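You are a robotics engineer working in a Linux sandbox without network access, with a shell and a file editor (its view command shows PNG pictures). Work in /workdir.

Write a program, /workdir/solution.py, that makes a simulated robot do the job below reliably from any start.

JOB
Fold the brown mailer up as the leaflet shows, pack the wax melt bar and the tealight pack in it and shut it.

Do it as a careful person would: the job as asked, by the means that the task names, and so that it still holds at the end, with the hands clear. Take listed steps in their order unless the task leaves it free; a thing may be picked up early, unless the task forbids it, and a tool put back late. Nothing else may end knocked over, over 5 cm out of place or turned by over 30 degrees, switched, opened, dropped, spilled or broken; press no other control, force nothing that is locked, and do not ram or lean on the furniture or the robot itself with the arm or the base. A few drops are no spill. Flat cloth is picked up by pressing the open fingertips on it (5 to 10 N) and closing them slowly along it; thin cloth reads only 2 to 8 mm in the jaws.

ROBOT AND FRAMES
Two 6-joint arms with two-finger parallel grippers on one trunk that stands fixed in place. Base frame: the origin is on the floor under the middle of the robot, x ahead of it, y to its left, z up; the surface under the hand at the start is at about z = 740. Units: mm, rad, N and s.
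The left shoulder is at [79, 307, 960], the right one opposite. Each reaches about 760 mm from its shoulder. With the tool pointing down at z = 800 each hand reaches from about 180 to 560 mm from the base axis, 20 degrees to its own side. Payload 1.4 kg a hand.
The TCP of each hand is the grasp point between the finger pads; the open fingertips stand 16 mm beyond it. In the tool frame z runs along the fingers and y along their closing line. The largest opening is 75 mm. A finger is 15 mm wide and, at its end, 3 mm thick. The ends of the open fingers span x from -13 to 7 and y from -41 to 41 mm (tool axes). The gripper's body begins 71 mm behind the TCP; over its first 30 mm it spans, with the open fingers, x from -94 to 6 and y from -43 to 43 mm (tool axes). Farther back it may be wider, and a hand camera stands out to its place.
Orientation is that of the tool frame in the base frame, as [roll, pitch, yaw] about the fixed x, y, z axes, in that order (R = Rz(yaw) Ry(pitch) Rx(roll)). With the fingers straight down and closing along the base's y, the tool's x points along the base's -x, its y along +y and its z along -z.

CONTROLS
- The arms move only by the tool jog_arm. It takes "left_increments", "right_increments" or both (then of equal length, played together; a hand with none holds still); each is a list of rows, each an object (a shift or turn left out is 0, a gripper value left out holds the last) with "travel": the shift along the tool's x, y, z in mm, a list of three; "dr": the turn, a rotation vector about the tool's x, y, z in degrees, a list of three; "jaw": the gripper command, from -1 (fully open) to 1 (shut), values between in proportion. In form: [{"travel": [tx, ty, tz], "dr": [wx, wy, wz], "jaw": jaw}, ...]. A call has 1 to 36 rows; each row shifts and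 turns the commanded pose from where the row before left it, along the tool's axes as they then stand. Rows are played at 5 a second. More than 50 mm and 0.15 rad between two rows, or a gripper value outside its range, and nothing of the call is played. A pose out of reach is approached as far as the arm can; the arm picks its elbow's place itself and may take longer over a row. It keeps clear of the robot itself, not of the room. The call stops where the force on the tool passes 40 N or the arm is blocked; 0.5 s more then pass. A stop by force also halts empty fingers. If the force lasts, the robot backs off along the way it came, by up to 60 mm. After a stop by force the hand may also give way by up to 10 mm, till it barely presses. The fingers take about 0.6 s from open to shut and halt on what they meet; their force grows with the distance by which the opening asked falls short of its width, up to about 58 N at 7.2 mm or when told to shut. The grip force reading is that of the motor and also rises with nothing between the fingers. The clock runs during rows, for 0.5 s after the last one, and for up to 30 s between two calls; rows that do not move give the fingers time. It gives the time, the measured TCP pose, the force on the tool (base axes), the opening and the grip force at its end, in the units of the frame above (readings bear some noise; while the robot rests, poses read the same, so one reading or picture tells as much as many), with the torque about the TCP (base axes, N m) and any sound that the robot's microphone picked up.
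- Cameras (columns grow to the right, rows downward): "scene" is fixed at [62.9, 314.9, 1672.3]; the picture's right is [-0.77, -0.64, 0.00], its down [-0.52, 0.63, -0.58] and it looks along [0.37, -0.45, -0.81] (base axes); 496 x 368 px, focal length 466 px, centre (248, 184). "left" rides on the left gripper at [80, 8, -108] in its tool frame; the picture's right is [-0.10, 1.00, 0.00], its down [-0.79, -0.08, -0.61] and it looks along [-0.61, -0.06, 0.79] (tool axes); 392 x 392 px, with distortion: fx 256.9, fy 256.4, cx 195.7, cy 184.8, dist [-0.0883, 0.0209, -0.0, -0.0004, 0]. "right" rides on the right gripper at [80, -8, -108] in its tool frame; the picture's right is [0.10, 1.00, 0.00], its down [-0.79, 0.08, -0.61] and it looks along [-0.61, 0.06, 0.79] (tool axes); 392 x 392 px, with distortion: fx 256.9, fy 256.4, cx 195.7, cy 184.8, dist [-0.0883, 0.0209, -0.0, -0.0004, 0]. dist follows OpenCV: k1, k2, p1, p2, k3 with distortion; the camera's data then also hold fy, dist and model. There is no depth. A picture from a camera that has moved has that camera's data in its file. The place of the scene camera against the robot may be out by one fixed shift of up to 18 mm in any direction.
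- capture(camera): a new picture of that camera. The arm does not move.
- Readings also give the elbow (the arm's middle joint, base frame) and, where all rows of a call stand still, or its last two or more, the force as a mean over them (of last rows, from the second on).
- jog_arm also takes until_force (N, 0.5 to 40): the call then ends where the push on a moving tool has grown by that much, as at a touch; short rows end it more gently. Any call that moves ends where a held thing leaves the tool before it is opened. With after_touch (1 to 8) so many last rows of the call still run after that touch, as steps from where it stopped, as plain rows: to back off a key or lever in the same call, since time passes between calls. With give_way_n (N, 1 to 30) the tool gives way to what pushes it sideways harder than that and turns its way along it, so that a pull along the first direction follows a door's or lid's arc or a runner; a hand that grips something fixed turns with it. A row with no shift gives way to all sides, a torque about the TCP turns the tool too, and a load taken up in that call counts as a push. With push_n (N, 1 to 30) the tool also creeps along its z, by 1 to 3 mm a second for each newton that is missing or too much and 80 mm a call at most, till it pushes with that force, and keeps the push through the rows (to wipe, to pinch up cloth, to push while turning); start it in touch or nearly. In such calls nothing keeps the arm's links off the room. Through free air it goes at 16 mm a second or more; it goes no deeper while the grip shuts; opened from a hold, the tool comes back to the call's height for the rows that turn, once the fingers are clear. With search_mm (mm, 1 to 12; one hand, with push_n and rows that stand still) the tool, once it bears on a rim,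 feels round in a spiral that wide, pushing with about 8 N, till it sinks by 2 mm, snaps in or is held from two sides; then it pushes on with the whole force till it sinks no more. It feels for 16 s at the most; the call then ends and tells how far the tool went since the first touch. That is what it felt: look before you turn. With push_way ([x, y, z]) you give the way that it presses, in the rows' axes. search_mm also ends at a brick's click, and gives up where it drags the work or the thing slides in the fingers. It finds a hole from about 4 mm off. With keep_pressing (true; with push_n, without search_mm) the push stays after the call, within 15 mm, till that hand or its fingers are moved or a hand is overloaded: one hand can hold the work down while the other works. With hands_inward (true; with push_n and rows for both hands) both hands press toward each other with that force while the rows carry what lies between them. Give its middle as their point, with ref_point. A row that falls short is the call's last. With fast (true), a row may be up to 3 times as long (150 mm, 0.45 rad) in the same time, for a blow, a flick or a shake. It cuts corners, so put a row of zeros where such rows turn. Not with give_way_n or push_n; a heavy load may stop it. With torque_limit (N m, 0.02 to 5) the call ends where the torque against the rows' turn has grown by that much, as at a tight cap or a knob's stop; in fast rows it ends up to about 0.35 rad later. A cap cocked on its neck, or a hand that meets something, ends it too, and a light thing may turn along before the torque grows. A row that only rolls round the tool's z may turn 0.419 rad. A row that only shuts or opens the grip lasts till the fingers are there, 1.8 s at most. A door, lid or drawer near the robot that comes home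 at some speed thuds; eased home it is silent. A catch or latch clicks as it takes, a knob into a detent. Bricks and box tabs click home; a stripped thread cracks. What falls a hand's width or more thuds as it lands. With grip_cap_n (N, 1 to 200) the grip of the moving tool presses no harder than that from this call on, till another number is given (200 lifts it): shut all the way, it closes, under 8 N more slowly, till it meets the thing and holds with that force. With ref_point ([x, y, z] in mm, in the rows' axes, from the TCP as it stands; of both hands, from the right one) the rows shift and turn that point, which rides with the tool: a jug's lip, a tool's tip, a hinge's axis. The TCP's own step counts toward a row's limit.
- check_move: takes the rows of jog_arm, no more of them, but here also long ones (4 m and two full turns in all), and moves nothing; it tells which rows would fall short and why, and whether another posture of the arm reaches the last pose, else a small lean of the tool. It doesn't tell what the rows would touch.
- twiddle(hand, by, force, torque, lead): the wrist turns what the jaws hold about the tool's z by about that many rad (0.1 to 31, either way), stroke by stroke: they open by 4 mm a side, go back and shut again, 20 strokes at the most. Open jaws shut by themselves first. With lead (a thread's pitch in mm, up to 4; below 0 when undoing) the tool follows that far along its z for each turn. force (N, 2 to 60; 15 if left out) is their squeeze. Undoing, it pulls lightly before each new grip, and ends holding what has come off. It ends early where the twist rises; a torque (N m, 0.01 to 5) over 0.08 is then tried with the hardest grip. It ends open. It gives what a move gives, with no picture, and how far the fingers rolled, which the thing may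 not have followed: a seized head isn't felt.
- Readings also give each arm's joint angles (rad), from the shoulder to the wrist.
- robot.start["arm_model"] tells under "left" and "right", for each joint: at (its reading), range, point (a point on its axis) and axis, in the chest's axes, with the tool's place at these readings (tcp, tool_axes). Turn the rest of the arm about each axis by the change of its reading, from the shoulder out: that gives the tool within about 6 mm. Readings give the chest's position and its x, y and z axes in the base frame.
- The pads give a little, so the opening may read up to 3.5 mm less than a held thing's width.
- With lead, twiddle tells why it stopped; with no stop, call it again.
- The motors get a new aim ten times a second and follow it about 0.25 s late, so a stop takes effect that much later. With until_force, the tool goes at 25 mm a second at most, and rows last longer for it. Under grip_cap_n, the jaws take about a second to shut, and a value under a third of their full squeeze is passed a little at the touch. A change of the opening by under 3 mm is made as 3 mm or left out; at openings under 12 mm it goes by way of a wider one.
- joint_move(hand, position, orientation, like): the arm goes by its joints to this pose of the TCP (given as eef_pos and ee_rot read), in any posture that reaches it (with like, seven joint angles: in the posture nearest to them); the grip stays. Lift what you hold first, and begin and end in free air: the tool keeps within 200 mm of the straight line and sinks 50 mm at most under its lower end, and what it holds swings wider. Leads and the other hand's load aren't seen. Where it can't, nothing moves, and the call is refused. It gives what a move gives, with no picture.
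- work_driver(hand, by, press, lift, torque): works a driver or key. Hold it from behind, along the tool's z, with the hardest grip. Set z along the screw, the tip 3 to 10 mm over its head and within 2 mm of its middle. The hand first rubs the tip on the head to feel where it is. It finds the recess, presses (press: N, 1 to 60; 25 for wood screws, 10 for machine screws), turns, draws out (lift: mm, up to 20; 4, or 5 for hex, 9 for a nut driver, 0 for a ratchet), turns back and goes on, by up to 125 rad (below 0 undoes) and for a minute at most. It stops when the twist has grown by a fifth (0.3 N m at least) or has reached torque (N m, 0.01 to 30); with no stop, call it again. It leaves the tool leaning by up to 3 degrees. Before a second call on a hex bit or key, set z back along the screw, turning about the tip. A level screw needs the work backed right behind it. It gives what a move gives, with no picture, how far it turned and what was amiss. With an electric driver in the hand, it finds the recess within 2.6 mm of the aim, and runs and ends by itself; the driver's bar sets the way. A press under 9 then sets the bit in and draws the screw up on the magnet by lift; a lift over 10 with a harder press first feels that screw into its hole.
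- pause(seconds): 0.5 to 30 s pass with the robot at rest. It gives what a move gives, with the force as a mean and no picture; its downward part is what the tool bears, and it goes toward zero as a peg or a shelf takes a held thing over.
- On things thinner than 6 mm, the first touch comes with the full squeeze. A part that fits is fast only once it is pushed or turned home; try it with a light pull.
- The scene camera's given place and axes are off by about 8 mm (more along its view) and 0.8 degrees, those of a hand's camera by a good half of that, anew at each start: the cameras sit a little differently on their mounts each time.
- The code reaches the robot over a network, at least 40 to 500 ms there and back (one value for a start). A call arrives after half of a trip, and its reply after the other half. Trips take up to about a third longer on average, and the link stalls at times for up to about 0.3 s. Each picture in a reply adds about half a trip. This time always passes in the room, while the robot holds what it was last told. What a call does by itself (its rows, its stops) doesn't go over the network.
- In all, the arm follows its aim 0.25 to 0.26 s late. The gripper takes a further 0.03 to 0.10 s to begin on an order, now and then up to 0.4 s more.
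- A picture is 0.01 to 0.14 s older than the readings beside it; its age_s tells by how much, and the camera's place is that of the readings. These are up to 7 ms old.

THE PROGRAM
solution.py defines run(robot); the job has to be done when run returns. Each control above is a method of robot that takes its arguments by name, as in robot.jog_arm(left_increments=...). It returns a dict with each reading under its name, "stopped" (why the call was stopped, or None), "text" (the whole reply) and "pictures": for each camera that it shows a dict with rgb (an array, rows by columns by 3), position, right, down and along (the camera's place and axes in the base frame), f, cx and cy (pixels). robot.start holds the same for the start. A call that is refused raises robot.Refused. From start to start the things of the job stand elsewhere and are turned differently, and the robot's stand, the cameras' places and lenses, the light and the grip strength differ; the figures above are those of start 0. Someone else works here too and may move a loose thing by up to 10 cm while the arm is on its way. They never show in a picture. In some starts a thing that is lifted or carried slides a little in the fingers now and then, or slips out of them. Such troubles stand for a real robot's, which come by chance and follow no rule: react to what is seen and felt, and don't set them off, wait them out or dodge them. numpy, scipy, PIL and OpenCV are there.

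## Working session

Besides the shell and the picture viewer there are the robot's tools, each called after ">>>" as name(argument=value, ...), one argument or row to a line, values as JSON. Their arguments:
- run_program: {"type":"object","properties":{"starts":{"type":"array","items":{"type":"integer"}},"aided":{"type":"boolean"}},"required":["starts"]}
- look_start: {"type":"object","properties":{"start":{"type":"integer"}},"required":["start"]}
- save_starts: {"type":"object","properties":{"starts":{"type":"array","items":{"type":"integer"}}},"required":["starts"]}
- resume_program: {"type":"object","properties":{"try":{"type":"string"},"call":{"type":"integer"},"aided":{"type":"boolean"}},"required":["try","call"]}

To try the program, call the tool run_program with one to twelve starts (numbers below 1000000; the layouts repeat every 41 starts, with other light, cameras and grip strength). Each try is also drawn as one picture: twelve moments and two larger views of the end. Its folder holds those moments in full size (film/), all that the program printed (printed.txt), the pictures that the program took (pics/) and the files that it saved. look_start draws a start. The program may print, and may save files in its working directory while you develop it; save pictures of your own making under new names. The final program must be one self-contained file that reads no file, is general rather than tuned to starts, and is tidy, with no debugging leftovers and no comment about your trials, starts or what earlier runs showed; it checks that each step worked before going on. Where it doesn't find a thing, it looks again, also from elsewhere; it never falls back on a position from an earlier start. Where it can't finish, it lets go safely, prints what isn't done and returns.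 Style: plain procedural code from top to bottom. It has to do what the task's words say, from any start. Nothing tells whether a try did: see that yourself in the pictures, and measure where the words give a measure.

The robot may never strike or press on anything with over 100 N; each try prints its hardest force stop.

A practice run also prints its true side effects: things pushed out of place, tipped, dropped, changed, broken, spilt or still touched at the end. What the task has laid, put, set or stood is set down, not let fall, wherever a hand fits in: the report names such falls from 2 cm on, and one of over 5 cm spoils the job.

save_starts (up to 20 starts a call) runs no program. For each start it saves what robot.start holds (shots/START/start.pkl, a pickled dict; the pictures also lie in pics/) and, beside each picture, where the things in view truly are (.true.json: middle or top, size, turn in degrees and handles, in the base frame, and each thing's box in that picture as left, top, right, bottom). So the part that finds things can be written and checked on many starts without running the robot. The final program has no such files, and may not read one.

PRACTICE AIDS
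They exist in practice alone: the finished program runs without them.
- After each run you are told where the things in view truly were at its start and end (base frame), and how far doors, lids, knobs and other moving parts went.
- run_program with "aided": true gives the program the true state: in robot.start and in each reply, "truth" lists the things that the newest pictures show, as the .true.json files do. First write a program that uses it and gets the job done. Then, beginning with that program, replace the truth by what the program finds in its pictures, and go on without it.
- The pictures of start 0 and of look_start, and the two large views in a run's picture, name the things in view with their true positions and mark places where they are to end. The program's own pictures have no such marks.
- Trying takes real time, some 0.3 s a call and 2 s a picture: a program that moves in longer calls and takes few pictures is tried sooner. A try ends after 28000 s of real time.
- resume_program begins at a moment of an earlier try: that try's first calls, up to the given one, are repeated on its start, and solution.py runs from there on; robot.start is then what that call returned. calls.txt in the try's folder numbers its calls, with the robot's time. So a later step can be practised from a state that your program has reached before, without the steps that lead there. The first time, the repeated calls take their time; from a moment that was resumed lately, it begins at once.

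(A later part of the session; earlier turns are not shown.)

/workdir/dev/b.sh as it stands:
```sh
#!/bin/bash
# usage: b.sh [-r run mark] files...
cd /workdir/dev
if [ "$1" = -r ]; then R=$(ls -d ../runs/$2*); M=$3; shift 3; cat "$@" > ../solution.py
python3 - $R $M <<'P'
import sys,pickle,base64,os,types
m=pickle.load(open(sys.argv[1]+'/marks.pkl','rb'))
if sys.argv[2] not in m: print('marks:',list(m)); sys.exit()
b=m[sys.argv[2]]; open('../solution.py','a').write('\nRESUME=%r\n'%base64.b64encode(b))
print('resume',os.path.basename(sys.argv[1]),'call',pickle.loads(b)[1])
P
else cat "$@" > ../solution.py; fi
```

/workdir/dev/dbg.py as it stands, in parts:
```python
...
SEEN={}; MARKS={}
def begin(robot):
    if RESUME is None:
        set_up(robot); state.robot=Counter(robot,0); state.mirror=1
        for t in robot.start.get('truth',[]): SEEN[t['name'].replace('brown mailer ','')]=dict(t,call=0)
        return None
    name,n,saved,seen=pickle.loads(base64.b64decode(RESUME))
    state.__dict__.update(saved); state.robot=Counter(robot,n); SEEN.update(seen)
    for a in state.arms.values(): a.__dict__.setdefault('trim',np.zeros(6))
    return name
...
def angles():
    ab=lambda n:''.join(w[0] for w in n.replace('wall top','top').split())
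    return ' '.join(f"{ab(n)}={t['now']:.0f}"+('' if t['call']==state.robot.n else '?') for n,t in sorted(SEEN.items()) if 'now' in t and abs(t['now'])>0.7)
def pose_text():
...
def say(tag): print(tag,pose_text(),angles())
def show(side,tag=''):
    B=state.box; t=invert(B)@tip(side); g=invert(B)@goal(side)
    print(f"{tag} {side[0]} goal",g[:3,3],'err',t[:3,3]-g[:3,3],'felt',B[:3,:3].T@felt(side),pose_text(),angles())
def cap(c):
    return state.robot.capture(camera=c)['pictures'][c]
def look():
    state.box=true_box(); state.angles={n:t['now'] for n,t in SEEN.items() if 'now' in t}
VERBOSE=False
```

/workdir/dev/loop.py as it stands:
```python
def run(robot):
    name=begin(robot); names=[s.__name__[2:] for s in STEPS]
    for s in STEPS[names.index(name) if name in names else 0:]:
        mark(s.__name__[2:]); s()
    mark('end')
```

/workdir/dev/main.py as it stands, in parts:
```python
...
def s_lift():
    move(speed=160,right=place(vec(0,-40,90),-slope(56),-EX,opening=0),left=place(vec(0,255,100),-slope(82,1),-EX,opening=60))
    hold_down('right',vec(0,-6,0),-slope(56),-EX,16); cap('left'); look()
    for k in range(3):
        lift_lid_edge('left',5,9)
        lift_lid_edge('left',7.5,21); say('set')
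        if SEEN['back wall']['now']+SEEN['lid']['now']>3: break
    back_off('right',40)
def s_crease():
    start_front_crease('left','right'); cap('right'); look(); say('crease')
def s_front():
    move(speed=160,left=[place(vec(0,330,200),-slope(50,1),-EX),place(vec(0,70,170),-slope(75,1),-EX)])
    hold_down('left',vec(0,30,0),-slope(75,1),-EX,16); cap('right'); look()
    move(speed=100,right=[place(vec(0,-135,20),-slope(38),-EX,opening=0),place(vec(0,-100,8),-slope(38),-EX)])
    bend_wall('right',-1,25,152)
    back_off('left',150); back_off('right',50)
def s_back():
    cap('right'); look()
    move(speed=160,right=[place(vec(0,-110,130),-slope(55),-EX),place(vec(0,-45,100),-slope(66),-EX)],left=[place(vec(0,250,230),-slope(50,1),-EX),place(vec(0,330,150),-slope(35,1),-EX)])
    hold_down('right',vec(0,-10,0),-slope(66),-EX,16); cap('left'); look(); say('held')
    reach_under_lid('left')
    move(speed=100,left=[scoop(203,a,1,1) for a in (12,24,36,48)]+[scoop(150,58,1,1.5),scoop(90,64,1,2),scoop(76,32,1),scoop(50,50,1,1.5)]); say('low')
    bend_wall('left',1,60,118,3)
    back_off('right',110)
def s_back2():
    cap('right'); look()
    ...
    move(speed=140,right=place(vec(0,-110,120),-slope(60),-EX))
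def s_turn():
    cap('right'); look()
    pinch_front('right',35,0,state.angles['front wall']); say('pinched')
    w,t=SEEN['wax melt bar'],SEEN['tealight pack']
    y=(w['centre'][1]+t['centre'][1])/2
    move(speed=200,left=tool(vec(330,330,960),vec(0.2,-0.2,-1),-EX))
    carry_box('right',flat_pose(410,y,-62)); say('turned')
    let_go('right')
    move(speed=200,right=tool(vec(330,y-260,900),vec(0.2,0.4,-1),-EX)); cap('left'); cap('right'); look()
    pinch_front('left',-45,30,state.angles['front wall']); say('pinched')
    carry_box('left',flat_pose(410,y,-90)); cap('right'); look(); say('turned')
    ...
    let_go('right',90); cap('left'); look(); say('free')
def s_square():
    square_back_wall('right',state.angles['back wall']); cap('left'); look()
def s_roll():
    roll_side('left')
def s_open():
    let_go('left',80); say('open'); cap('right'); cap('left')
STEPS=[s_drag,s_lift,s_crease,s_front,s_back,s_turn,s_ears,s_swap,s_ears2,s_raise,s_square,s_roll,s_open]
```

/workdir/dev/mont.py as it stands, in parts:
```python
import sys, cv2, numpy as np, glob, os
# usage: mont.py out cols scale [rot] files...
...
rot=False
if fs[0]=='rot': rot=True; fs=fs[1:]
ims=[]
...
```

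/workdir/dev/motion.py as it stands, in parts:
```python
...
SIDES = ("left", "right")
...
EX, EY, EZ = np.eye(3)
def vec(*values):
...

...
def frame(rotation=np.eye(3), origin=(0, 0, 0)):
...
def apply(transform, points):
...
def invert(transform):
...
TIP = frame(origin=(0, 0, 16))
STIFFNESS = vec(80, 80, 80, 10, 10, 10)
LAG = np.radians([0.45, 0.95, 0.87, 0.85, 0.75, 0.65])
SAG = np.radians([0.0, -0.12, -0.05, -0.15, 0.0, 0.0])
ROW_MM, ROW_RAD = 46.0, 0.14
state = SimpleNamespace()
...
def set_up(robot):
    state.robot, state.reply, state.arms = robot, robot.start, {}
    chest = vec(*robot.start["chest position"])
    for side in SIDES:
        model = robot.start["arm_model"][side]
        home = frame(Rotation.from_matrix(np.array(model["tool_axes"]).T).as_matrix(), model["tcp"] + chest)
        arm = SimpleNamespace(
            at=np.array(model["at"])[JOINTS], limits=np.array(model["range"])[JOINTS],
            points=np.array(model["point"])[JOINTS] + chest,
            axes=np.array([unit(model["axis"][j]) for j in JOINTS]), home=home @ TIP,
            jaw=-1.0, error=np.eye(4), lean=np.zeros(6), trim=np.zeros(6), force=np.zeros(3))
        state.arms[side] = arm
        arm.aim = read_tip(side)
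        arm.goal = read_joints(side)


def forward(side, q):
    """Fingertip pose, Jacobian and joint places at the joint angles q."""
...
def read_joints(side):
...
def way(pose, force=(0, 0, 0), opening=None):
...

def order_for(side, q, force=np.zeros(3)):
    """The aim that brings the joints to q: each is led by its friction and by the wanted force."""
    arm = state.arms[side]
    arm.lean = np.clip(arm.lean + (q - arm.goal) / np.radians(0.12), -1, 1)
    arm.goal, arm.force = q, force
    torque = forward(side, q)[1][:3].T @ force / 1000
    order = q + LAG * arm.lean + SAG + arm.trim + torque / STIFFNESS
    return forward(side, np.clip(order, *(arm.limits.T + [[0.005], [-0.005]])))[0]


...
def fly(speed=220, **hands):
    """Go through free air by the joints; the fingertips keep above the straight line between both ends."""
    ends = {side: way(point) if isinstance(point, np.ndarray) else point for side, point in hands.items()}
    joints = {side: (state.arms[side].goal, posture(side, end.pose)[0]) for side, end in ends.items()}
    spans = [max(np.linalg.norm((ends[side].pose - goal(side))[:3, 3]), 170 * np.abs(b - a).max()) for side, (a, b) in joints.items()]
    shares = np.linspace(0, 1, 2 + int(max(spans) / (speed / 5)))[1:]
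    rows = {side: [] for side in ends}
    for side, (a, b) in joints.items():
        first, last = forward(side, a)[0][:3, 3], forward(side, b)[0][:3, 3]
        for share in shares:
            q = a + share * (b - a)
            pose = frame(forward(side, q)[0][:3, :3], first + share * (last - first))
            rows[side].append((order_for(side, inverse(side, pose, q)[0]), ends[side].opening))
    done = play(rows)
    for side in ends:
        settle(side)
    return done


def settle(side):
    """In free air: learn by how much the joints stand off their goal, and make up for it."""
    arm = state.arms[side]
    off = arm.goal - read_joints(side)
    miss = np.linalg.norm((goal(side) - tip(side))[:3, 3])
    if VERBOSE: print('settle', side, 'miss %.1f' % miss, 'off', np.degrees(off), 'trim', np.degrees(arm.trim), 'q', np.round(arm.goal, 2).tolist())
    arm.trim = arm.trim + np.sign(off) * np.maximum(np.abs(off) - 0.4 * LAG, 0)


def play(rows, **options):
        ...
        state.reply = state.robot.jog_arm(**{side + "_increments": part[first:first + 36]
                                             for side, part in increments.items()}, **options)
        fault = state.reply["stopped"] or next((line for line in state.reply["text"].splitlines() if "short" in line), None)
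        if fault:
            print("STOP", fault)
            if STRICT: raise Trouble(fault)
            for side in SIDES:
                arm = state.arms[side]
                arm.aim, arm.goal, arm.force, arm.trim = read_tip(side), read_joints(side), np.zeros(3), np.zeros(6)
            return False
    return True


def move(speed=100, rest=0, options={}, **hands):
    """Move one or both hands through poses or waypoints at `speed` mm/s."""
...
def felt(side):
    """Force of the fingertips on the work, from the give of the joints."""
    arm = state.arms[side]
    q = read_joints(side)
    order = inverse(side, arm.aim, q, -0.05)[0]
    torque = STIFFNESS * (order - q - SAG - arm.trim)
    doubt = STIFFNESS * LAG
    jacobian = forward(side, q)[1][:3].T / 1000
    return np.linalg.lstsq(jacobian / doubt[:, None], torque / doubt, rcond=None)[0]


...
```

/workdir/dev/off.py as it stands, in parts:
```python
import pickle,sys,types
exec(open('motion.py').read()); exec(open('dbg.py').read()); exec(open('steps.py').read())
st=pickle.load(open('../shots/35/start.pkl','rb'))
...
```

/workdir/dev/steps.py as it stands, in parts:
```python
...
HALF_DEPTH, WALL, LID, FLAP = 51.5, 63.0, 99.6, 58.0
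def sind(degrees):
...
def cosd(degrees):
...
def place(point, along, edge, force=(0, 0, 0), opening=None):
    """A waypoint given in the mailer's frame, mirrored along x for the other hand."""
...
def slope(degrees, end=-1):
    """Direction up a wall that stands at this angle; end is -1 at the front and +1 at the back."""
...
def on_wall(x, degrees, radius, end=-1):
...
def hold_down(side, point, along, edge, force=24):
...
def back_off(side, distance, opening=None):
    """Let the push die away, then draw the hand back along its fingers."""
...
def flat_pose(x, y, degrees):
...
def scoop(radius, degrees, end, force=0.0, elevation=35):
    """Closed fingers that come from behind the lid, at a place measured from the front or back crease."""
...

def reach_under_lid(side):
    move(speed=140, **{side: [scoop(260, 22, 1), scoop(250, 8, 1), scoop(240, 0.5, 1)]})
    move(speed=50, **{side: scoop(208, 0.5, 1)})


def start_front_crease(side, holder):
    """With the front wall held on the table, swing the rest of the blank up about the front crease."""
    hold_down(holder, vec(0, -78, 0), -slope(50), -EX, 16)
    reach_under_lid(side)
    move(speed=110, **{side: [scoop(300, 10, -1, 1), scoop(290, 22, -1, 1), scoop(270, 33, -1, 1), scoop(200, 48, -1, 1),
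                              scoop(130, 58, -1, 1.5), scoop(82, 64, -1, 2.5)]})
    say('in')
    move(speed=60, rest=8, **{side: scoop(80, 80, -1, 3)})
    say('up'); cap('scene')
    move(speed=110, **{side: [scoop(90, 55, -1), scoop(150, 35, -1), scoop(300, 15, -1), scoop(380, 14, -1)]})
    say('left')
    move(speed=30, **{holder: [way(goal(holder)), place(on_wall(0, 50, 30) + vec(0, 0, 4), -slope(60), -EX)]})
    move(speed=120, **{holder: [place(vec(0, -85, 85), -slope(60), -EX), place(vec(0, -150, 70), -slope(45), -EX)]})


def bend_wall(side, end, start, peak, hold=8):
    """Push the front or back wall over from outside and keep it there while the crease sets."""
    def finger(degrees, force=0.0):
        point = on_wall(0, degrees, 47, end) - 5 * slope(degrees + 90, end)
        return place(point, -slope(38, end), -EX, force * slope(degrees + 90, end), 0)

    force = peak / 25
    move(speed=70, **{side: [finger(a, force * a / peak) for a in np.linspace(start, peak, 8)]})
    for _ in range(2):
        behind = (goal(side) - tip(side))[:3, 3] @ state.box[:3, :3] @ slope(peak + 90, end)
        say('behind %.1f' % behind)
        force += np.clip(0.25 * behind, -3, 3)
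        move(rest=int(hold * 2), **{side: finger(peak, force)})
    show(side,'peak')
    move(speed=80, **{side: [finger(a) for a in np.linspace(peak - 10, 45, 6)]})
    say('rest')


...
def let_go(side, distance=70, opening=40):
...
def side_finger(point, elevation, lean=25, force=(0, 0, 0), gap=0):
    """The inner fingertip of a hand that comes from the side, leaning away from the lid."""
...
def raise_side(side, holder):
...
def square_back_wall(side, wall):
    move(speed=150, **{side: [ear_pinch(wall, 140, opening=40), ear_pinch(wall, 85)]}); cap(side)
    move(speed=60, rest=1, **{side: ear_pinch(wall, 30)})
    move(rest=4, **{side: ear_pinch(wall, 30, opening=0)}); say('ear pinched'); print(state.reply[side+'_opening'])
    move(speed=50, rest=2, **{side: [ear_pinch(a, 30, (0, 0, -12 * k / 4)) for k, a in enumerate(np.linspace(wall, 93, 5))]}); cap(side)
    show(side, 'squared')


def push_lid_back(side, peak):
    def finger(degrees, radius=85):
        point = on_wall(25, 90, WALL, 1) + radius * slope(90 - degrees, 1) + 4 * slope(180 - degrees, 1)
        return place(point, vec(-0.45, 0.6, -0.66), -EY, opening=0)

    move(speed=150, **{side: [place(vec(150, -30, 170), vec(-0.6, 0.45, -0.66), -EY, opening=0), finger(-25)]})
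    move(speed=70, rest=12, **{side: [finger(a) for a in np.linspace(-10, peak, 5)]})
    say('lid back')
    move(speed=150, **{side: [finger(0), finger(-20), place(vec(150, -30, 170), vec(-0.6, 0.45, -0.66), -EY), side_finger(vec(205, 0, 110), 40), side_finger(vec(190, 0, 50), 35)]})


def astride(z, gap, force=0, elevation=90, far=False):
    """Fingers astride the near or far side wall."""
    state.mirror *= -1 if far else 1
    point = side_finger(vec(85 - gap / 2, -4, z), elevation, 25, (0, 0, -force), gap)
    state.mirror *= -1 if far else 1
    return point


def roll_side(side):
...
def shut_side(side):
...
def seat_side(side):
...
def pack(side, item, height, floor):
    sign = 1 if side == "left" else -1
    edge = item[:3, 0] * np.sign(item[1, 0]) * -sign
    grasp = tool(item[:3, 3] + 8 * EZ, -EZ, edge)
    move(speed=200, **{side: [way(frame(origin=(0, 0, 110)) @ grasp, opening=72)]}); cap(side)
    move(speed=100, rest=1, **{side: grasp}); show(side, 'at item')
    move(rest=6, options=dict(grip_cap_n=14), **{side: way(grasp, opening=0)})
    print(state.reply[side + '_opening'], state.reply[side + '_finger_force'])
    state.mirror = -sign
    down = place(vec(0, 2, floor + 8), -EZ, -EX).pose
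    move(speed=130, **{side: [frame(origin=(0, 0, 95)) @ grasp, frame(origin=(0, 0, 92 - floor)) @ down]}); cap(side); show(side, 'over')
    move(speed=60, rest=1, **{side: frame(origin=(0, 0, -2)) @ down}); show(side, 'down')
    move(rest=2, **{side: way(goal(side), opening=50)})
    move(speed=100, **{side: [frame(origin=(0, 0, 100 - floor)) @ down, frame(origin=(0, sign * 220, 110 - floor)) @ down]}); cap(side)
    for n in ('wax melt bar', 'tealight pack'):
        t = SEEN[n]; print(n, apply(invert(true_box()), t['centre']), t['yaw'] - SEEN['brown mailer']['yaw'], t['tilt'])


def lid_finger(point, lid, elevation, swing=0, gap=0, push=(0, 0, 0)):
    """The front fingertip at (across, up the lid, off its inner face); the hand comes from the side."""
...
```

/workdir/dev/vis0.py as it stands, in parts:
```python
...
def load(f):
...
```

```bash
cd /workdir/dev; cat > t7.py <<'P'
exec(open('off.py').read())
np.set_printoptions(precision=2)
for r in ('055_start35','055_start3','055_start12'):
    log,arms=pickle.load(open(f'../runs/{r}/cal.pkl','rb')); state.arms=arms
    for side in SIDES:
        L=[l for l in log if l[0]==side]
        D=np.degrees(np.array([l[4]-l[3] for l in L])); lean=np.array([l[5] for l in L])
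        miss=np.array([forward(side,l[4])[0][:3,3]-forward(side,l[2])[0][:3,3] for l in L])
        G=[]
        for l in L:
            pose,J,pts=forward(side,l[2]); c=apply(pose,vec(-30,0,-130))
            G.append([np.cross(J[3:,j],c-pts[j])@-EZ/1000 for j in range(6)])
        G=np.array(G)
        out=[]
        for j in range(6):
            A=np.c_[-lean[:,j],G[:,j] if j else 0*G[:,j],np.ones(len(L))]; x=np.linalg.lstsq(A,D[:,j],rcond=None)[0]
            out.append('%.2f/%.1f/%.2f(%.2f)'%(*x,np.std(D[:,j]-A@x)))
        print(r,side[0],all(l[1] for l in L),'miss rms',np.sqrt((miss**2).mean(0)),'mean',miss.mean(0),'max %.0f'%np.linalg.norm(miss,axis=1).max(),' '.join(out))
P
python3 t7.py
```

```text
055_start35 l True miss rms [3.87 2.65 4.13] mean [ 0.57  1.13 -1.68] max 15 0.27/0.0/-0.10(0.15) 0.97/-0.1/0.34(0.34) 0.75/0.3/-0.32(0.36) 1.16/13.9/0.01(0.84) 0.99/10.9/0.04(0.35) 1.50/-4.5/-0.14(0.49)
055_start35 r True miss rms [2.7  2.29 2.98] mean [-0.56  0.17 -0.48] max 13 0.30/0.0/-0.01(0.14) 0.99/1.3/-0.48(0.32) 0.99/2.2/-0.52(0.30) 1.32/8.5/-0.07(0.71) 1.12/14.4/-0.09(0.33) 1.30/24.8/-0.16(0.48)
055_start3 l True miss rms [3.49 2.25 5.97] mean [-1.01 -0.42 -3.08] max 24 0.28/0.0/0.10(0.10) 0.96/-3.1/1.12(0.26) 0.88/-2.2/0.82(0.20) 1.07/18.3/-0.32(0.79) 0.93/18.6/-0.11(0.31) 1.30/23.2/0.05(0.39)
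055_start3 r True miss rms [2.41 2.13 2.89] mean [-0.5   0.14 -1.01] max 13 0.24/0.0/0.14(0.15) 1.02/0.6/-0.17(0.26) 0.88/-1.7/0.59(0.22) 1.24/9.5/-0.19(0.57) 0.84/11.4/0.25(0.42) 1.24/2.9/0.04(0.47)
055_start12 l True miss rms [2.74 2.87 4.16] mean [-0.36 -0.36 -2.1 ] max 13 0.33/0.0/0.11(0.16) 0.91/-1.3/0.56(0.21) 0.88/-2.0/0.56(0.25) 1.33/11.7/-0.24(0.63) 1.01/27.6/-0.20(0.41) 1.35/-2.6/0.02(0.46)
055_start12 r True miss rms [2.41 2.35 2.47] mean [-0.85 -0.83 -1.04] max 10 0.34/0.0/-0.04(0.17) 1.03/-0.0/-0.06(0.32) 0.92/-2.3/1.00(0.26) 1.00/5.8/-0.20(0.52) 0.95/21.2/-0.08(0.42) 1.29/23.3/0.01(0.51)
```

```bash
cd /workdir/dev; python3 - <<'P'
s=open('motion.py').read()
s=s.replace("LAG = np.radians([0.45, 0.95, 0.87, 0.85, 0.75, 0.65])\nSAG = np.radians([0.0, -0.12, -0.05, -0.15, 0.0, 0.0])","LAG = np.radians([0.32, 0.96, 0.87, 1.1, 0.92, 1.1])\nSAG = np.radians([0.0, 0.5, 0.5, 11.0, 16.0, 10.0])")
s=s.replace('''    torque = forward(side, q)[1][:3].T @ force / 1000
    order = q + LAG * arm.lean + SAG + arm.trim + torque / STIFFNESS
''','''    torque = forward(side, q)[1][:3].T @ force / 1000
    order = q + LAG * arm.lean + sag(side, q) + arm.trim + torque / STIFFNESS
''')
s=s.replace("def order_for(","""def sag(side, q):
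    \"\"\"By how much each joint must be led to bear the part of the hand's weight that the motors miss.\"\"\"
    pose, jacobian, points = forward(side, q)
    return SAG * np.cross(jacobian[3:].T, apply(pose, (-30, 0, -130)) - points)[:, 2] / 1000


def order_for(""")
s=s.replace("(order - q - SAG - arm.trim)","(order - q - sag(side, q) - arm.trim)")
s=s.replace('''    rows = {side: [] for side in ends}
    for side, (a, b) in joints.items():
''','''    rows = {side: [] for side in ends}
    for side, (a, b) in joints.items():
        state.arms[side].trim = np.zeros(6)
''')
s=s.replace('''    for side in ends:
        settle(side)
    return done
''','''    for side in ends:
        if state.arms[side].adrift:
            anchor(side)
    return done


def anchor(side):
    """In free air: state the aim outright, since after a stop it is known only roughly."""
    arm = state.arms[side]
    pose = arm.aim @ invert(TIP)
    state.reply = state.robot.joint_move(hand=side, position=pose[:3, 3].tolist(), like=state.reply[side + "_joint angles"],
                                         orientation=Rotation.from_matrix(pose[:3, :3]).as_euler("xyz").tolist())
    arm.adrift = False
''')
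s=s.replace("read_joints(side), np.zeros(3), np.zeros(6)","read_joints(side), np.zeros(3), np.zeros(6)\n                arm.adrift = True")
s=s.replace("trim=np.zeros(6), force=np.zeros(3))","trim=np.zeros(6), force=np.zeros(3), adrift=False)")
open('motion.py','w').write(s)
s=open('dbg.py').read()
s=s.replace("a.__dict__.setdefault('trim',np.zeros(6))","a.__dict__.setdefault('trim',np.zeros(6)); a.__dict__.setdefault('adrift',True)")
s=s.replace("""    return ' '.join(f"{ab(n)}={t['now']:.0f}"+('' if t['call']==state.robot.n else '?') for n,t in sorted(SEEN.items()) if 'now' in t and abs(t['now'])>0.7)""",
"""    new={n:t['now'] for n,t in sorted(SEEN.items()) if 'now' in t and abs(t['now']-LAST.get(n,0))>1.4}; LAST.update(new)
    return ' '.join(f"{ab(n)}={v:.0f}" for n,v in new.items())""")
s+="LAST={}\n"
open('dbg.py','w').write(s)
s=open('steps.py').read()
s+='''

def both(make):
    """The same waypoints for both hands, each on its own side of the mailer."""
    paths = {}
    for side, state.mirror in zip(SIDES, (-1, 1)):
        paths[side] = make()
    return paths


def wing_pinch(lid, degrees, depth=18, gap=0, elevation=25):
    point = vec(77 + depth * cosd(degrees), 50, depth * sind(degrees)) + gap / 2 * vec(-sind(degrees), 0, cosd(degrees))
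    point[1] += (depth - 18) * np.tan(np.radians(elevation))
    return lid_finger(point, lid, elevation, degrees, gap)


def wing_clamp(lid, x, off, gap):
    return lid_finger(vec(x, 50 + (x - 60) * 0.3, off), lid, 24, 0, gap)
'''
open('steps.py','w').write(s)
P
cat > e24.py <<'P'
STRICT=False; VERBOSE=True
def s_end():
    cap('scene'); look(); lid=state.lid=state.angles['lid']
    fly(**both(lambda: wing_pinch(lid,5,110,50)))
    move(speed=100,**both(lambda: wing_pinch(lid,5,75,50)))
    for s in SIDES: settle(s); cap(s)
    move(speed=70,**both(lambda: wing_pinch(lid,5,18,50)))
    move(rest=5,**both(lambda: wing_pinch(lid,5))); show('left','pinched'); show('right')
    move(speed=70,rest=10,**both(lambda: [wing_pinch(-10,a) for a in (15,30,45,60,75,85)])); cap('scene'); show('left','turned'); show('right')
    move(speed=90,**both(lambda: [wing_pinch(-10,60),wing_pinch(-10,55,gap=30),wing_pinch(-10,52,gap=30),wing_pinch(-10,50,85,gap=30)])); cap('left');cap('right'); show('left','off'); show('right')
def s_clamp():
    look(); lid=state.angles['lid']
    move(speed=120,**both(lambda: [wing_clamp(lid,150,30,66),wing_clamp(lid,128,26,66)]))
    for s in SIDES: settle(s); cap(s)
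    move(speed=50,**both(lambda: [wing_clamp(lid,105,28,66),wing_clamp(lid,80,35,66),wing_clamp(lid,58,33,66)])); cap('left');cap('right'); show('left','in'); show('right')
    move(speed=50,rest=3,**both(lambda: [wing_clamp(lid,56,31,36)])); cap('left');cap('right'); show('left','clamped'); show('right')
    move(speed=60,rest=8,**both(lambda: [wing_clamp(a,56,31,36) for a in np.linspace(lid,55,8)])); cap('left');cap('right'); show('left','carried'); show('right')
    move(speed=50,**both(lambda: [wing_clamp(55,80,33,42),wing_clamp(53,115,33,46)])); cap('left');cap('right'); show('left','out'); show('right')
STEPS=[s_end,s_clamp]
P
./b.sh -r 052 end motion.py dbg.py steps.py e24.py loop.py
```

```text
resume 052_start35 call 272
```

>>> resume_program(
  try="052_start35",
  call=272,
  aided=true,
)

```text
start 35: the program ran to its end; ended at 585 s after 29 calls; force stops 0; side effects: none; picture: runs/056_start35/film.png
truly, at the start (base frame, mm): brown mailer middle [486.0, 11.0, 741.0], turned -92.0 degrees; wax melt bar middle [470.0, 294.0, 749.0], turned -107.0 degrees; brown mailer inside top [490.0, 10.0, 743.0], turned -92.0 degrees; tealight pack middle [482.0, -339.0, 749.0], turned -95.0 degrees; brown mailer left front ear middle [407.0, 120.0, 741.0], turned to -0.0 degrees (shut 90.0, open 0.0); brown mailer front wall middle [403.0, 13.0, 741.0], turned to 0.0 degrees (shut 90.0, open 0.0); brown mailer left outer wall middle [489.0, 130.0, 741.0], turned to -0.0 degrees (shut 90.0, open 0.0); brown mailer left wall top middle [490.0, 165.0, 741.0], turned to -0.0 degrees (shut 90.0, open 0.0); brown mailer left inner wall middle [491.0, 199.0, 741.0], turned to -0.0 degrees (shut 90.0, open 0.0); brown mailer right front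 ear middle [401.0, -95.0, 741.0], turned to -0.0 degrees (shut 90.0, open 0.0); brown mailer left back ear middle [570.0, 116.0, 741.0], turned to 0.0 degrees (shut 90.0, open 0.0); brown mailer back wall middle [569.0, 8.0, 741.0], turned to -0.0 degrees (shut 90.0, open 0.0); brown mailer right outer wall middle [482.0, -109.0, 741.0], turned to -0.0 degrees (shut 90.0, open 0.0); brown mailer right wall top middle [481.0, -144.0, 741.0], turned to -0.0 degrees (shut 90.0, open 0.0); brown mailer right back ear middle [564.0, -99.0, 741.0], turned to 0.0 degrees (shut 90.0, open 0.0); brown mailer right inner wall middle [480.0, -178.0, 741.0], turned to -0.0 degrees (shut 90.0, open 0.0)
truly, at the end (base frame, mm): brown mailer middle [351.0, -24.0, 741.0], turned -77.0 degrees; wax melt bar middle [341.0, -21.0, 771.0], turned -93.0 degrees; brown mailer right lid wing middle [402.0, -109.0, 853.0], turned to 43.1 degrees (shut 90.0, open 0.0); brown mailer left lid wing middle [360.0, 73.0, 853.0], turned to 47.4 degrees (shut 90.0, open 0.0); brown mailer right wall top middle [370.0, -107.0, 804.0], turned to 94.1 degrees (shut 90.0, open 0.0); brown mailer right outer wall middle [370.0, -110.0, 773.0], turned to 89.6 degrees (shut 90.0, open 0.0); brown mailer right inner wall middle [369.0, -103.0, 773.0], turned to 85.2 degrees (shut 90.0, open 0.0); brown mailer left outer wall middle [332.0, 63.0, 773.0], turned to 89.6 degrees (shut 90.0, open 0.0); brown mailer left inner wall middle [334.0, 56.0, 773.0], turned to 85.2 degrees (shut 90.0, open 0.0); brown mailer lid middle [397.0, -14.0, 854.0], turned to 3.3 degrees (shut 90.0, open 0.0); brown mailer back wall middle [401.0, -13.0, 773.0], turned to 91.2 degrees (shut 90.0, open 0.0); brown mailer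 tuck flap middle [391.0, -15.0, 932.0], turned to -0.7 degrees (shut 90.0, open 0.0); brown mailer front wall middle [301.0, -35.0, 773.0], turned to 89.5 degrees (shut 90.0, open 0.0); lavender pane middle [653.0, 470.0, 807.0], turned -90.0 degrees
truly, parts that move: brown mailer left front ear turns from 90 (shut) to 0 (open) degrees: -0 at the start, -0 to 89.5 on the way, 89.5 at the end; brown mailer front wall turns from 90 (shut) to 0 (open) degrees: 0 at the start, 0 to 89.5 on the way, 89.5 at the end; brown mailer left outer wall turns from 90 (shut) to 0 (open) degrees: -0 at the start, -0 to 89.6 on the way, 89.6 at the end; brown mailer left wall top turns from 90 (shut) to 0 (open) degrees: -0 at the start, -0 to 94.2 on the way, 94.1 at the end; brown mailer left inner wall turns from 90 (shut) to 0 (open) degrees: -0 at the start, -0 to 96.8 on the way, 85.2 at the end; brown mailer right front ear turns from 90 (shut) to 0 (open) degrees: -0 at the start, -0 to 89.5 on the way, 89.5 at the end; brown mailer left back ear turns from 90 (shut) to 0 (open) degrees: 0 at the start, 0 to 89.5 on the way, 89.5 at the end; brown mailer back wall turns from 90 (shut) to 0 (open) degrees: -0 at the start, -0 to 91.2 on the way, 91.2 at the end
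settle left miss 5.8 off [-0.3 -0.2 -0.4 -0.3  0.6  0.3] trim [0. 0. 0. 0. 0. 0.] q [0.05, 0.76, 1.4, 0.89, 0.44, -1.1]
settle right miss 10.4 off [-0.3  0.3  1.3 -2.1  0.3 -0.4] trim [0. 0. 0. 0. 0. 0.] q [-0.03, 1.05, 0.86, 1.5, 0.47, -1.52]
pinched l goal [-94.9  66.3 112.3] err [0.8 2.  1.1] felt [ 1.2 -0.2 -2.5] [431 -25 742 y-85 t1] bw=89 fw=89 lbe=90 lfe=89 liw=97 llw=4 low=90 lt=82 l=-15 rbe=89 rfe=89 riw=98 rlw=4 row=90 rt=81
 r goal [ 94.9  66.3 112.3] err [-3.1 -3.5 -6.4] felt [-0.1 -0.5  0.3] [431 -25 742 y-85 t1] 
turned l goal [-78.6  42.5 116.9] err [-0.2  4.2  4.6] felt [-0.8 -3.2  1.5] [437 -27 749 y-88 t5] llw=88 l=-12 rlw=80
 r goal [ 78.6  42.5 116.9] err [-0.2  1.1  0.3] felt [ 0.9 -3.7  1.2] [437 -27 749 y-88 t5] 
off l goal [-131.6    1.5  155.8] err [2.7 7.4 8.2] felt [-6.1 -8.   5.8] [435 -26 741 y-88 t0] llw=47 l=-14 rlw=43
 r goal [131.6   1.5 155.8] err [1.8 7.9 3.2] felt [ 2.8 -6.7  2.7] [435 -26 741 y-88 t0] 
settle left miss 11.9 off [ 0.2  1.3 -0.1  1.   0.2 -0.4] trim [-0.2  0.  -0.1  0.   0.2  0. ] q [0.1, 0.88, 1.22, 0.98, 0.41, -1.24]
settle right miss 1.2 off [-0.1  0.5 -1.2  1.6  0.2 -1.7] trim [-0.2  0.   1.  -1.6  0.   0. ] q [0.0, 1.09, 0.83, 1.5, 0.43, -1.62]
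in l goal [-58.   63.4 112.5] err [-22.6   4.3 -15.5] felt [ 8.7  1.2 -3.6] [411 -27 741 y-86 t0] bw=91
 r goal [ 58.   63.4 112.5] err [19.   7.1 -9.6] felt [-6.8 -0.5 -1.9] [411 -27 741 y-86 t0] 
clamped l goal [-56.   50.6 115. ] err [ -3.9  -0.5 -15.3] felt [ 1.7  0.3 -0.2] [393 -22 741 y-83 t0] 
 r goal [ 56.   50.6 115. ] err [ 0.5  1.  -7. ] felt [-0.7 -1.   0.6] [393 -22 741 y-83 t0] 
carried l goal [-56.    4.1  81.8] err [-10.4  17.   19.4] felt [10.2  5.8 -6.1] [358 -22 741 y-80 t0] liw=85 llw=82 lt=94 l=21 riw=85 rlw=66 rt=94
 r goal [56.   4.1 81.8] err [ 4.9 17.4 42.8] felt [-8.8  6.6 -8.9] [358 -22 741 y-80 t0] 
out l goal [-115.    -7.6   96.5] err [-1.2 -2.9 -6.2] felt [-3.5 -3.6  0.9] [351 -24 741 y-77 t0] llw=47 l=3 rlw=43
 r goal [115.   -7.6  96.5] err [1.2 2.5 4.1] felt [ 0.9 -1.8 -0.1] [351 -24 741 y-77 t0]
```

```bash
cd /workdir/runs; cut -c1-200 056_start35/printed.txt | head -8
```

```text
settle left miss 5.8 off [-0.3 -0.2 -0.4 -0.3  0.6  0.3] trim [0. 0. 0. 0. 0. 0.] q [0.05, 0.76, 1.4, 0.89, 0.44, -1.1]
settle right miss 10.4 off [-0.3  0.3  1.3 -2.1  0.3 -0.4] trim [0. 0. 0. 0. 0. 0.] q [-0.03, 1.05, 0.86, 1.5, 0.47, -1.52]
pinched l goal [-94.9  66.3 112.3] err [0.8 2.  1.1] felt [ 1.2 -0.2 -2.5] [431 -25 742 y-85 t1] bw=89 fw=89 lbe=90 lfe=89 liw=97 llw=4 low=90 lt=82 l=-15 rbe=89 rfe=89 riw=98 rlw=4 row=90 rt=81
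 r goal [ 94.9  66.3 112.3] err [-3.1 -3.5 -6.4] felt [-0.1 -0.5  0.3] [431 -25 742 y-85 t1] 
turned l goal [-78.6  42.5 116.9] err [-0.2  4.2  4.6] felt [-0.8 -3.2  1.5] [437 -27 749 y-88 t5] llw=88 l=-12 rlw=80
 r goal [ 78.6  42.5 116.9] err [-0.2  1.1  0.3] felt [ 0.9 -3.7  1.2] [437 -27 749 y-88 t5] 
off l goal [-131.6    1.5  155.8] err [2.7 7.4 8.2] felt [-6.1 -8.   5.8] [435 -26 741 y-88 t0] llw=47 l=-14 rlw=43
 r goal [131.6   1.5 155.8] err [1.8 7.9 3.2] felt [ 2.8 -6.7  2.7] [435 -26 741 y-88 t0] 
```

```bash
cd /workdir/dev; P=../runs/056_start35/pics; ls $P/*.png | wc -l; python3 mont.py ../v/m.png 4 0.8 rot $(ls $P/*.png | sed -n '8,15p')
```

```text
17
```

View /workdir/v/m.png

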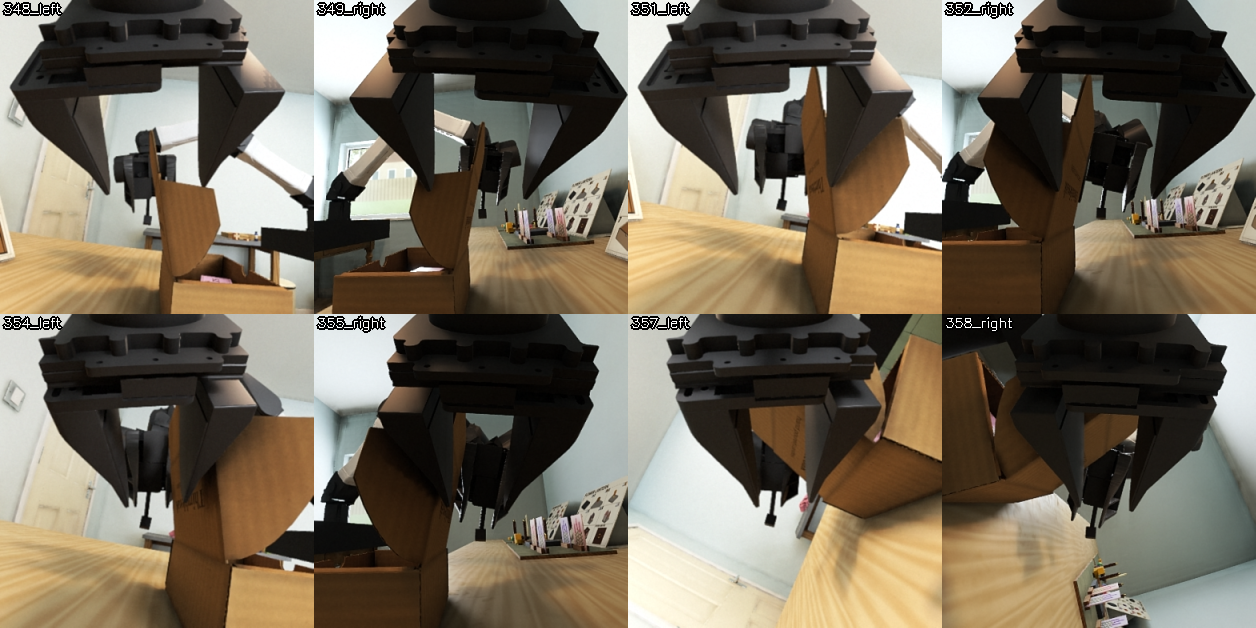

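```bash
cd /workdir/dev; python3 - <<'P'
s=open('steps.py').read()
# generalise bend_wall with a crease offset
s=s.replace('''def bend_wall(side, end, start, peak, hold=8):''','''def bend_wall(side, end, start, peak, hold=8, beyond=0.0, radius=47):''')
s=s.replace("point = on_wall(0, degrees, 47, end) - 5 * slope(degrees + 90, end)","point = on_wall(0, degrees, radius, end) - 5 * slope(degrees + 90, end) + beyond * EY")
s=s.replace('''def reach_under_lid(side):
    move(speed=140, **{side: [scoop(260, 22, 1), scoop(250, 8, 1), scoop(240, 0.5, 1)]})
    move(speed=50, **{side: scoop(208, 0.5, 1)})''','''def reach_under(side, edge, depth=14):
    move(speed=140, **{side: [scoop(edge + 55, 20, 1), scoop(edge + 35, 7, 1), scoop(edge + 20, 0.5, 1)]})
    move(speed=50, **{side: scoop(edge - depth, 0.5, 1)})''')
s=s.replace('''    reach_under_lid(side)
    move(speed=110, **{side: [scoop(300, 10, -1, 1), scoop(290, 22, -1, 1), scoop(270, 33, -1, 1), scoop(200, 48, -1, 1),''','''    reach_under(side, WALL + LID); say('under')
    move(speed=110, **{side: [scoop(245, 10, -1, 1), scoop(240, 22, -1, 1), scoop(225, 35, -1, 1), scoop(190, 48, -1, 1),''')
s=s.replace("scoop(300, 15, -1), scoop(380, 14, -1)]","scoop(245, 12, -1), scoop(330, 10, -1)]")
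old=s[s.index("def push_lid_back"):s.index("def astride")]
s=s.replace(old,'''def push_lid_back(side, peak):
    def finger(lid, off=4):
        return lid_finger(vec(92, 58, off), lid, 35, 35, push=(0, 0, lid / 25))

    move(speed=150, **{side: [lid_finger(vec(150, 110, 70), 0, 35, 35), finger(0, 30)]})
    move(speed=70, rest=12, **{side: [finger(a) for a in np.linspace(0, peak, 5)]})
    say('lid back')
    move(speed=150, **{side: [finger(peak / 2, 20), lid_finger(vec(170, 90, 60), 0, 35, 30), side_finger(vec(205, 0, 90), 40), side_finger(vec(190, 0, 50), 35)]})


''')
open('steps.py','w').write(s)
s=open('main.py').read()
s=s.replace("""    back_off('right',40)
def s_crease""","""def s_flap():
    reach_under('left',WALL+LID+FLAP,18); back_off('right',40); say('under')
    hold_down('right',vec(0,178,0),-slope(48),-EX,14); cap('left'); say('held')
    bend_wall('left',1,8,122,3,WALL+LID,42)
    back_off('right',60); back_off('left',50); cap('left'); look(); say('flap')
def s_crease""")
old=s[s.index("def s_front"):s.index("def s_turn")]
s=s.replace(old,'''def s_front():
    move(speed=160,left=[place(vec(0,300,200),-slope(50,1),-EX),place(vec(0,70,170),-slope(75,1),-EX)])
    hold_down('left',vec(0,30,0),-slope(75,1),-EX,16); cap('right'); look()
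    move(speed=100,right=[place(vec(0,-135,20),-slope(38),-EX,opening=0),place(vec(0,-100,8),-slope(38),-EX)])
    bend_wall('right',-1,25,152)
    back_off('left',150); back_off('right',50)
def s_back():
    cap('right'); look()
    move(speed=160,right=[place(vec(0,-110,130),-slope(55),-EX),place(vec(0,-35,100),-slope(70),-EX)],left=[place(vec(0,220,230),-slope(50,1),-EX),place(vec(0,300,130),-slope(35,1),-EX)])
    hold_down('right',vec(0,-5,0),-slope(70),-EX,16); cap('left'); look(); say('held')
    reach_under('left',WALL+LID)
    move(speed=100,left=[scoop(145,a,1,1) for a in (12,24,36,48)]+[scoop(120,56,1,1.5),scoop(90,62,1,2),scoop(76,32,1),scoop(50,50,1,1.5)]); say('low')
    bend_wall('left',1,60,108,3)
    back_off('right',110)
''')
old=s[s.index("def s_square"):]
s=s.replace(old,'''def s_square():
    square_back_wall('right',state.angles['back wall']); cap('left'); look()
    push_lid_back('left',-52); cap('left'); look()
def s_roll():
    roll_side('left'); shut_side('left'); print(seat_side('left'))
def s_second():
    cap('left'); look(); state.mirror=1
    move(rest=4,options=dict(grip_cap_n=200),left=astride(30,0,far=True))
    let_go('right',90); move(rest=1,left=astride(30,0,12,far=True))
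    fly(right=side_finger(vec(200,-10,130),50)); cap('right'); look(); say('second')
    raise_side('right','left'); cap('right'); look()
def s_roll2():
    roll_side('right'); shut_side('right'); print(seat_side('right'))
    move(speed=100,options=dict(grip_cap_n=200),right=[astride(30,30),astride(30,30),astride(95,30),side_finger(vec(220,-10,130),80)],left=[astride(30,30,0,far=True),astride(30,30,0,far=True),astride(95,30,far=True)])
    state.mirror=-1; move(speed=150,left=side_finger(vec(220,-10,130),80)); cap('scene'); look(); say('free')
def item(n):
    t=SEEN[n]; return flat_pose(*t['centre'][:2],t['yaw'])
def s_pack():
    pack('right',item('tealight pack'),19,3); look()
    pack('left',item('wax melt bar'),18,22); look(); say('packed')
STRICT=False
STEPS=[s_drag,s_lift,s_flap,s_crease,s_front,s_back,s_turn,s_ears,s_swap,s_ears2,s_raise,s_square,s_roll,s_second,s_roll2,s_pack]
''')
open('main.py','w').write(s)
s=open('steps.py').read()
s=s.replace("np.linspace(wall, 93, 5)","np.linspace(wall, 103, 5)")
s=s.replace("    move(speed=200, **{side: [way(frame(origin=(0, 0, 110)) @ grasp, opening=72)]}); cap(side)","    fly(**{side: way(frame(origin=(0, 0, 110)) @ grasp, opening=72)}); cap(side)")
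open('steps.py','w').write(s)
P
cat > upto.py <<'P'
STEPS=STEPS[:[s.__name__ for s in STEPS].index('s_turn')]
P
./b.sh -r 033 lift motion.py dbg.py steps.py main.py upto.py loop.py
```

```text
marks: ['drag', 'lift', 'back', 'front', 'end']
```

```bash
cd /workdir/dev; ./b.sh -r 033_start35 lift motion.py dbg.py steps.py main.py upto.py loop.py
```

```text
resume 033_start35 call 20
```

>>> resume_program(
  try="033_start35",
  call=20,
  aided=true,
)

```text
start 35: the program ran to its end; ended at 177 s after 76 calls; force stops 0; side effects: order box right dust is still touched; picture: runs/057_start35/film.png
truly, at the start (base frame, mm): brown mailer middle [486.0, 11.0, 741.0], turned -92.0 degrees; wax melt bar middle [470.0, 294.0, 749.0], turned -107.0 degrees; brown mailer inside top [490.0, 10.0, 743.0], turned -92.0 degrees; tealight pack middle [482.0, -339.0, 749.0], turned -95.0 degrees; brown mailer left front ear middle [407.0, 120.0, 741.0], turned to -0.0 degrees (shut 90.0, open 0.0); brown mailer front wall middle [403.0, 13.0, 741.0], turned to 0.0 degrees (shut 90.0, open 0.0); brown mailer left outer wall middle [489.0, 130.0, 741.0], turned to -0.0 degrees (shut 90.0, open 0.0); brown mailer left wall top middle [490.0, 165.0, 741.0], turned to -0.0 degrees (shut 90.0, open 0.0); brown mailer left inner wall middle [491.0, 199.0, 741.0], turned to -0.0 degrees (shut 90.0, open 0.0); brown mailer right front ear middle [401.0, -95.0, 741.0], turned to -0.0 degrees (shut 90.0, open 0.0); brown mailer left back ear middle [570.0, 116.0, 741.0], turned to 0.0 degrees (shut 90.0, open 0.0); brown mailer back wall middle [569.0, 8.0, 741.0], turned to -0.0 degrees (shut 90.0, open 0.0); brown mailer right outer wall middle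 [482.0, -109.0, 741.0], turned to -0.0 degrees (shut 90.0, open 0.0); brown mailer right wall top middle [481.0, -144.0, 741.0], turned to -0.0 degrees (shut 90.0, open 0.0); brown mailer right back ear middle [564.0, -99.0, 741.0], turned to 0.0 degrees (shut 90.0, open 0.0); brown mailer right inner wall middle [480.0, -178.0, 741.0], turned to -0.0 degrees (shut 90.0, open 0.0)
truly, at the end (base frame, mm): brown mailer middle [419.0, -95.0, 741.0], turned -5.0 degrees; wax melt bar middle [463.0, 210.0, 749.0], turned -106.0 degrees; brown mailer inside top [419.0, -91.0, 743.0], turned -5.0 degrees; tealight pack middle [482.0, -339.0, 749.0], turned -95.0 degrees; brown mailer back wall middle [425.0, -27.0, 769.0], turned to 58.7 degrees (shut 90.0, open 0.0); brown mailer lid middle [429.0, 15.0, 838.0], turned to -0.5 degrees (shut 90.0, open 0.0); brown mailer front wall middle [414.0, -149.0, 773.0], turned to 84.6 degrees (shut 90.0, open 0.0); brown mailer left back ear middle [318.0, -18.0, 767.0], turned to 0.1 degrees (shut 90.0, open 0.0); brown mailer left lid wing middle [329.0, 24.0, 838.0], turned to 0.1 degrees (shut 90.0, open 0.0); brown mailer right back ear middle [532.0, -38.0, 767.0], turned to 0.0 degrees (shut 90.0, open 0.0); brown mailer right lid wing middle [528.0, 6.0, 838.0], turned to 0.1 degrees (shut 90.0, open 0.0); brown mailer tuck flap middle [430.0, 27.0, 904.0], turned to 64.4 degrees (shut 90.0, open 0.0); brown mailer left front ear middle [307.0, -142.0, 771.0], turned to -8.0 degrees (shut 90.0, open 0.0); brown mailer right front ear middle [520.0, -162.0, 771.0], turned to -8.0 degrees (shut 90.0, open 0.0); brown mailer left outer wall middle [299.0, -84.0, 742.0], turned to 0.0 degrees (shut 90.0, open 0.0); brown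 mailer right outer wall middle [538.0, -106.0, 742.0], turned to 0.1 degrees (shut 90.0, open 0.0)
truly, parts that move: brown mailer left front ear turns from 90 (shut) to 0 (open) degrees: -0 at the start, -22.4 to -0 on the way, -8 at the end; brown mailer front wall turns from 90 (shut) to 0 (open) degrees: 0 at the start, 0 to 144.7 on the way, 84.6 at the end; brown mailer left outer wall turns from 90 (shut) to 0 (open) degrees: -0 at the start, -0 to 2.5 on the way, 0 at the end; brown mailer left wall top turns from 90 (shut) to 0 (open) degrees: -0 at the start, -0 to 0.1 on the way, 0.1 at the end; brown mailer left inner wall turns from 90 (shut) to 0 (open) degrees: -0 at the start, -0 to -0 on the way, -0 at the end; brown mailer right front ear turns from 90 (shut) to 0 (open) degrees: -0 at the start, -22.4 to -0 on the way, -8 at the end; brown mailer left back ear turns from 90 (shut) to 0 (open) degrees: 0 at the start, 0 to 0.1 on the way, 0.1 at the end; brown mailer back wall turns from 90 (shut) to 0 (open) degrees: -0 at the start, -0 to 104.7 on the way, 58.7 at the end
lifted [419 -95 741 y-5 t0] bw=8 l=10 tf=4
lifted [419 -96 741 y-5 t0] bw=27 l=15
set [419 -96 741 y-5 t0] bw=7 l=0 tf=1
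under [419 -96 743 y-5 t2] 
held [419 -95 748 y-5 t7] tf=19
behind -2.3 [419 -95 748 y-5 t7] tf=118
behind -2.7 [419 -95 748 y-5 t7] 
peak l goal [  0.  196.1  39.8] err [-3.9 -0.3 -4.7] felt [ 1.1 -4.2 -2. ] [419 -95 748 y-5 t7] 
rest [419 -95 748 y-5 t7] tf=67
flap [419 -96 742 y-5 t0] 
under [419 -96 741 y-5 t0] 
in [416 -135 792 y-5 t76] bw=16 fw=76 low=2 l=3 row=2
up [415 -146 793 y-5 t89] fw=89
left [419 -104 771 y-5 t34] fw=34
crease [419 -94 743 y-5 t2] bw=11 fw=36 low=0 row=0
behind 5.9 [419 -94 741 y-5 t0] fw=140 lfe=-8 rfe=-8
behind 3.2 [419 -94 741 y-5 t0] fw=143 lfe=-17 rfe=-17
peak r goal [ -0.  -12.3  28. ] err [-6.5 -4.9 -0.4] felt [  1.    8.8 -11.5] [419 -94 741 y-5 t0] fw=145 lfe=-22 rfe=-22
rest [419 -94 741 y-5 t0] fw=85 lfe=-8 rfe=-8
held [419 -94 741 y-5 t0] 
low [419 -94 741 y-5 t0] bw=58
behind -0.1 [419 -94 741 y-5 t0] bw=103 l=-6
behind -1.5 [419 -94 741 y-5 t0] l=-8 tf=66
peak l goal [ 0.  41.7 47.7] err [ 0.8 -6.2 13.9] felt [ 1.1 -5.3 -4.7] [419 -94 741 y-5 t0] bw=105
rest [419 -94 741 y-5 t0] bw=59 l=-1
```

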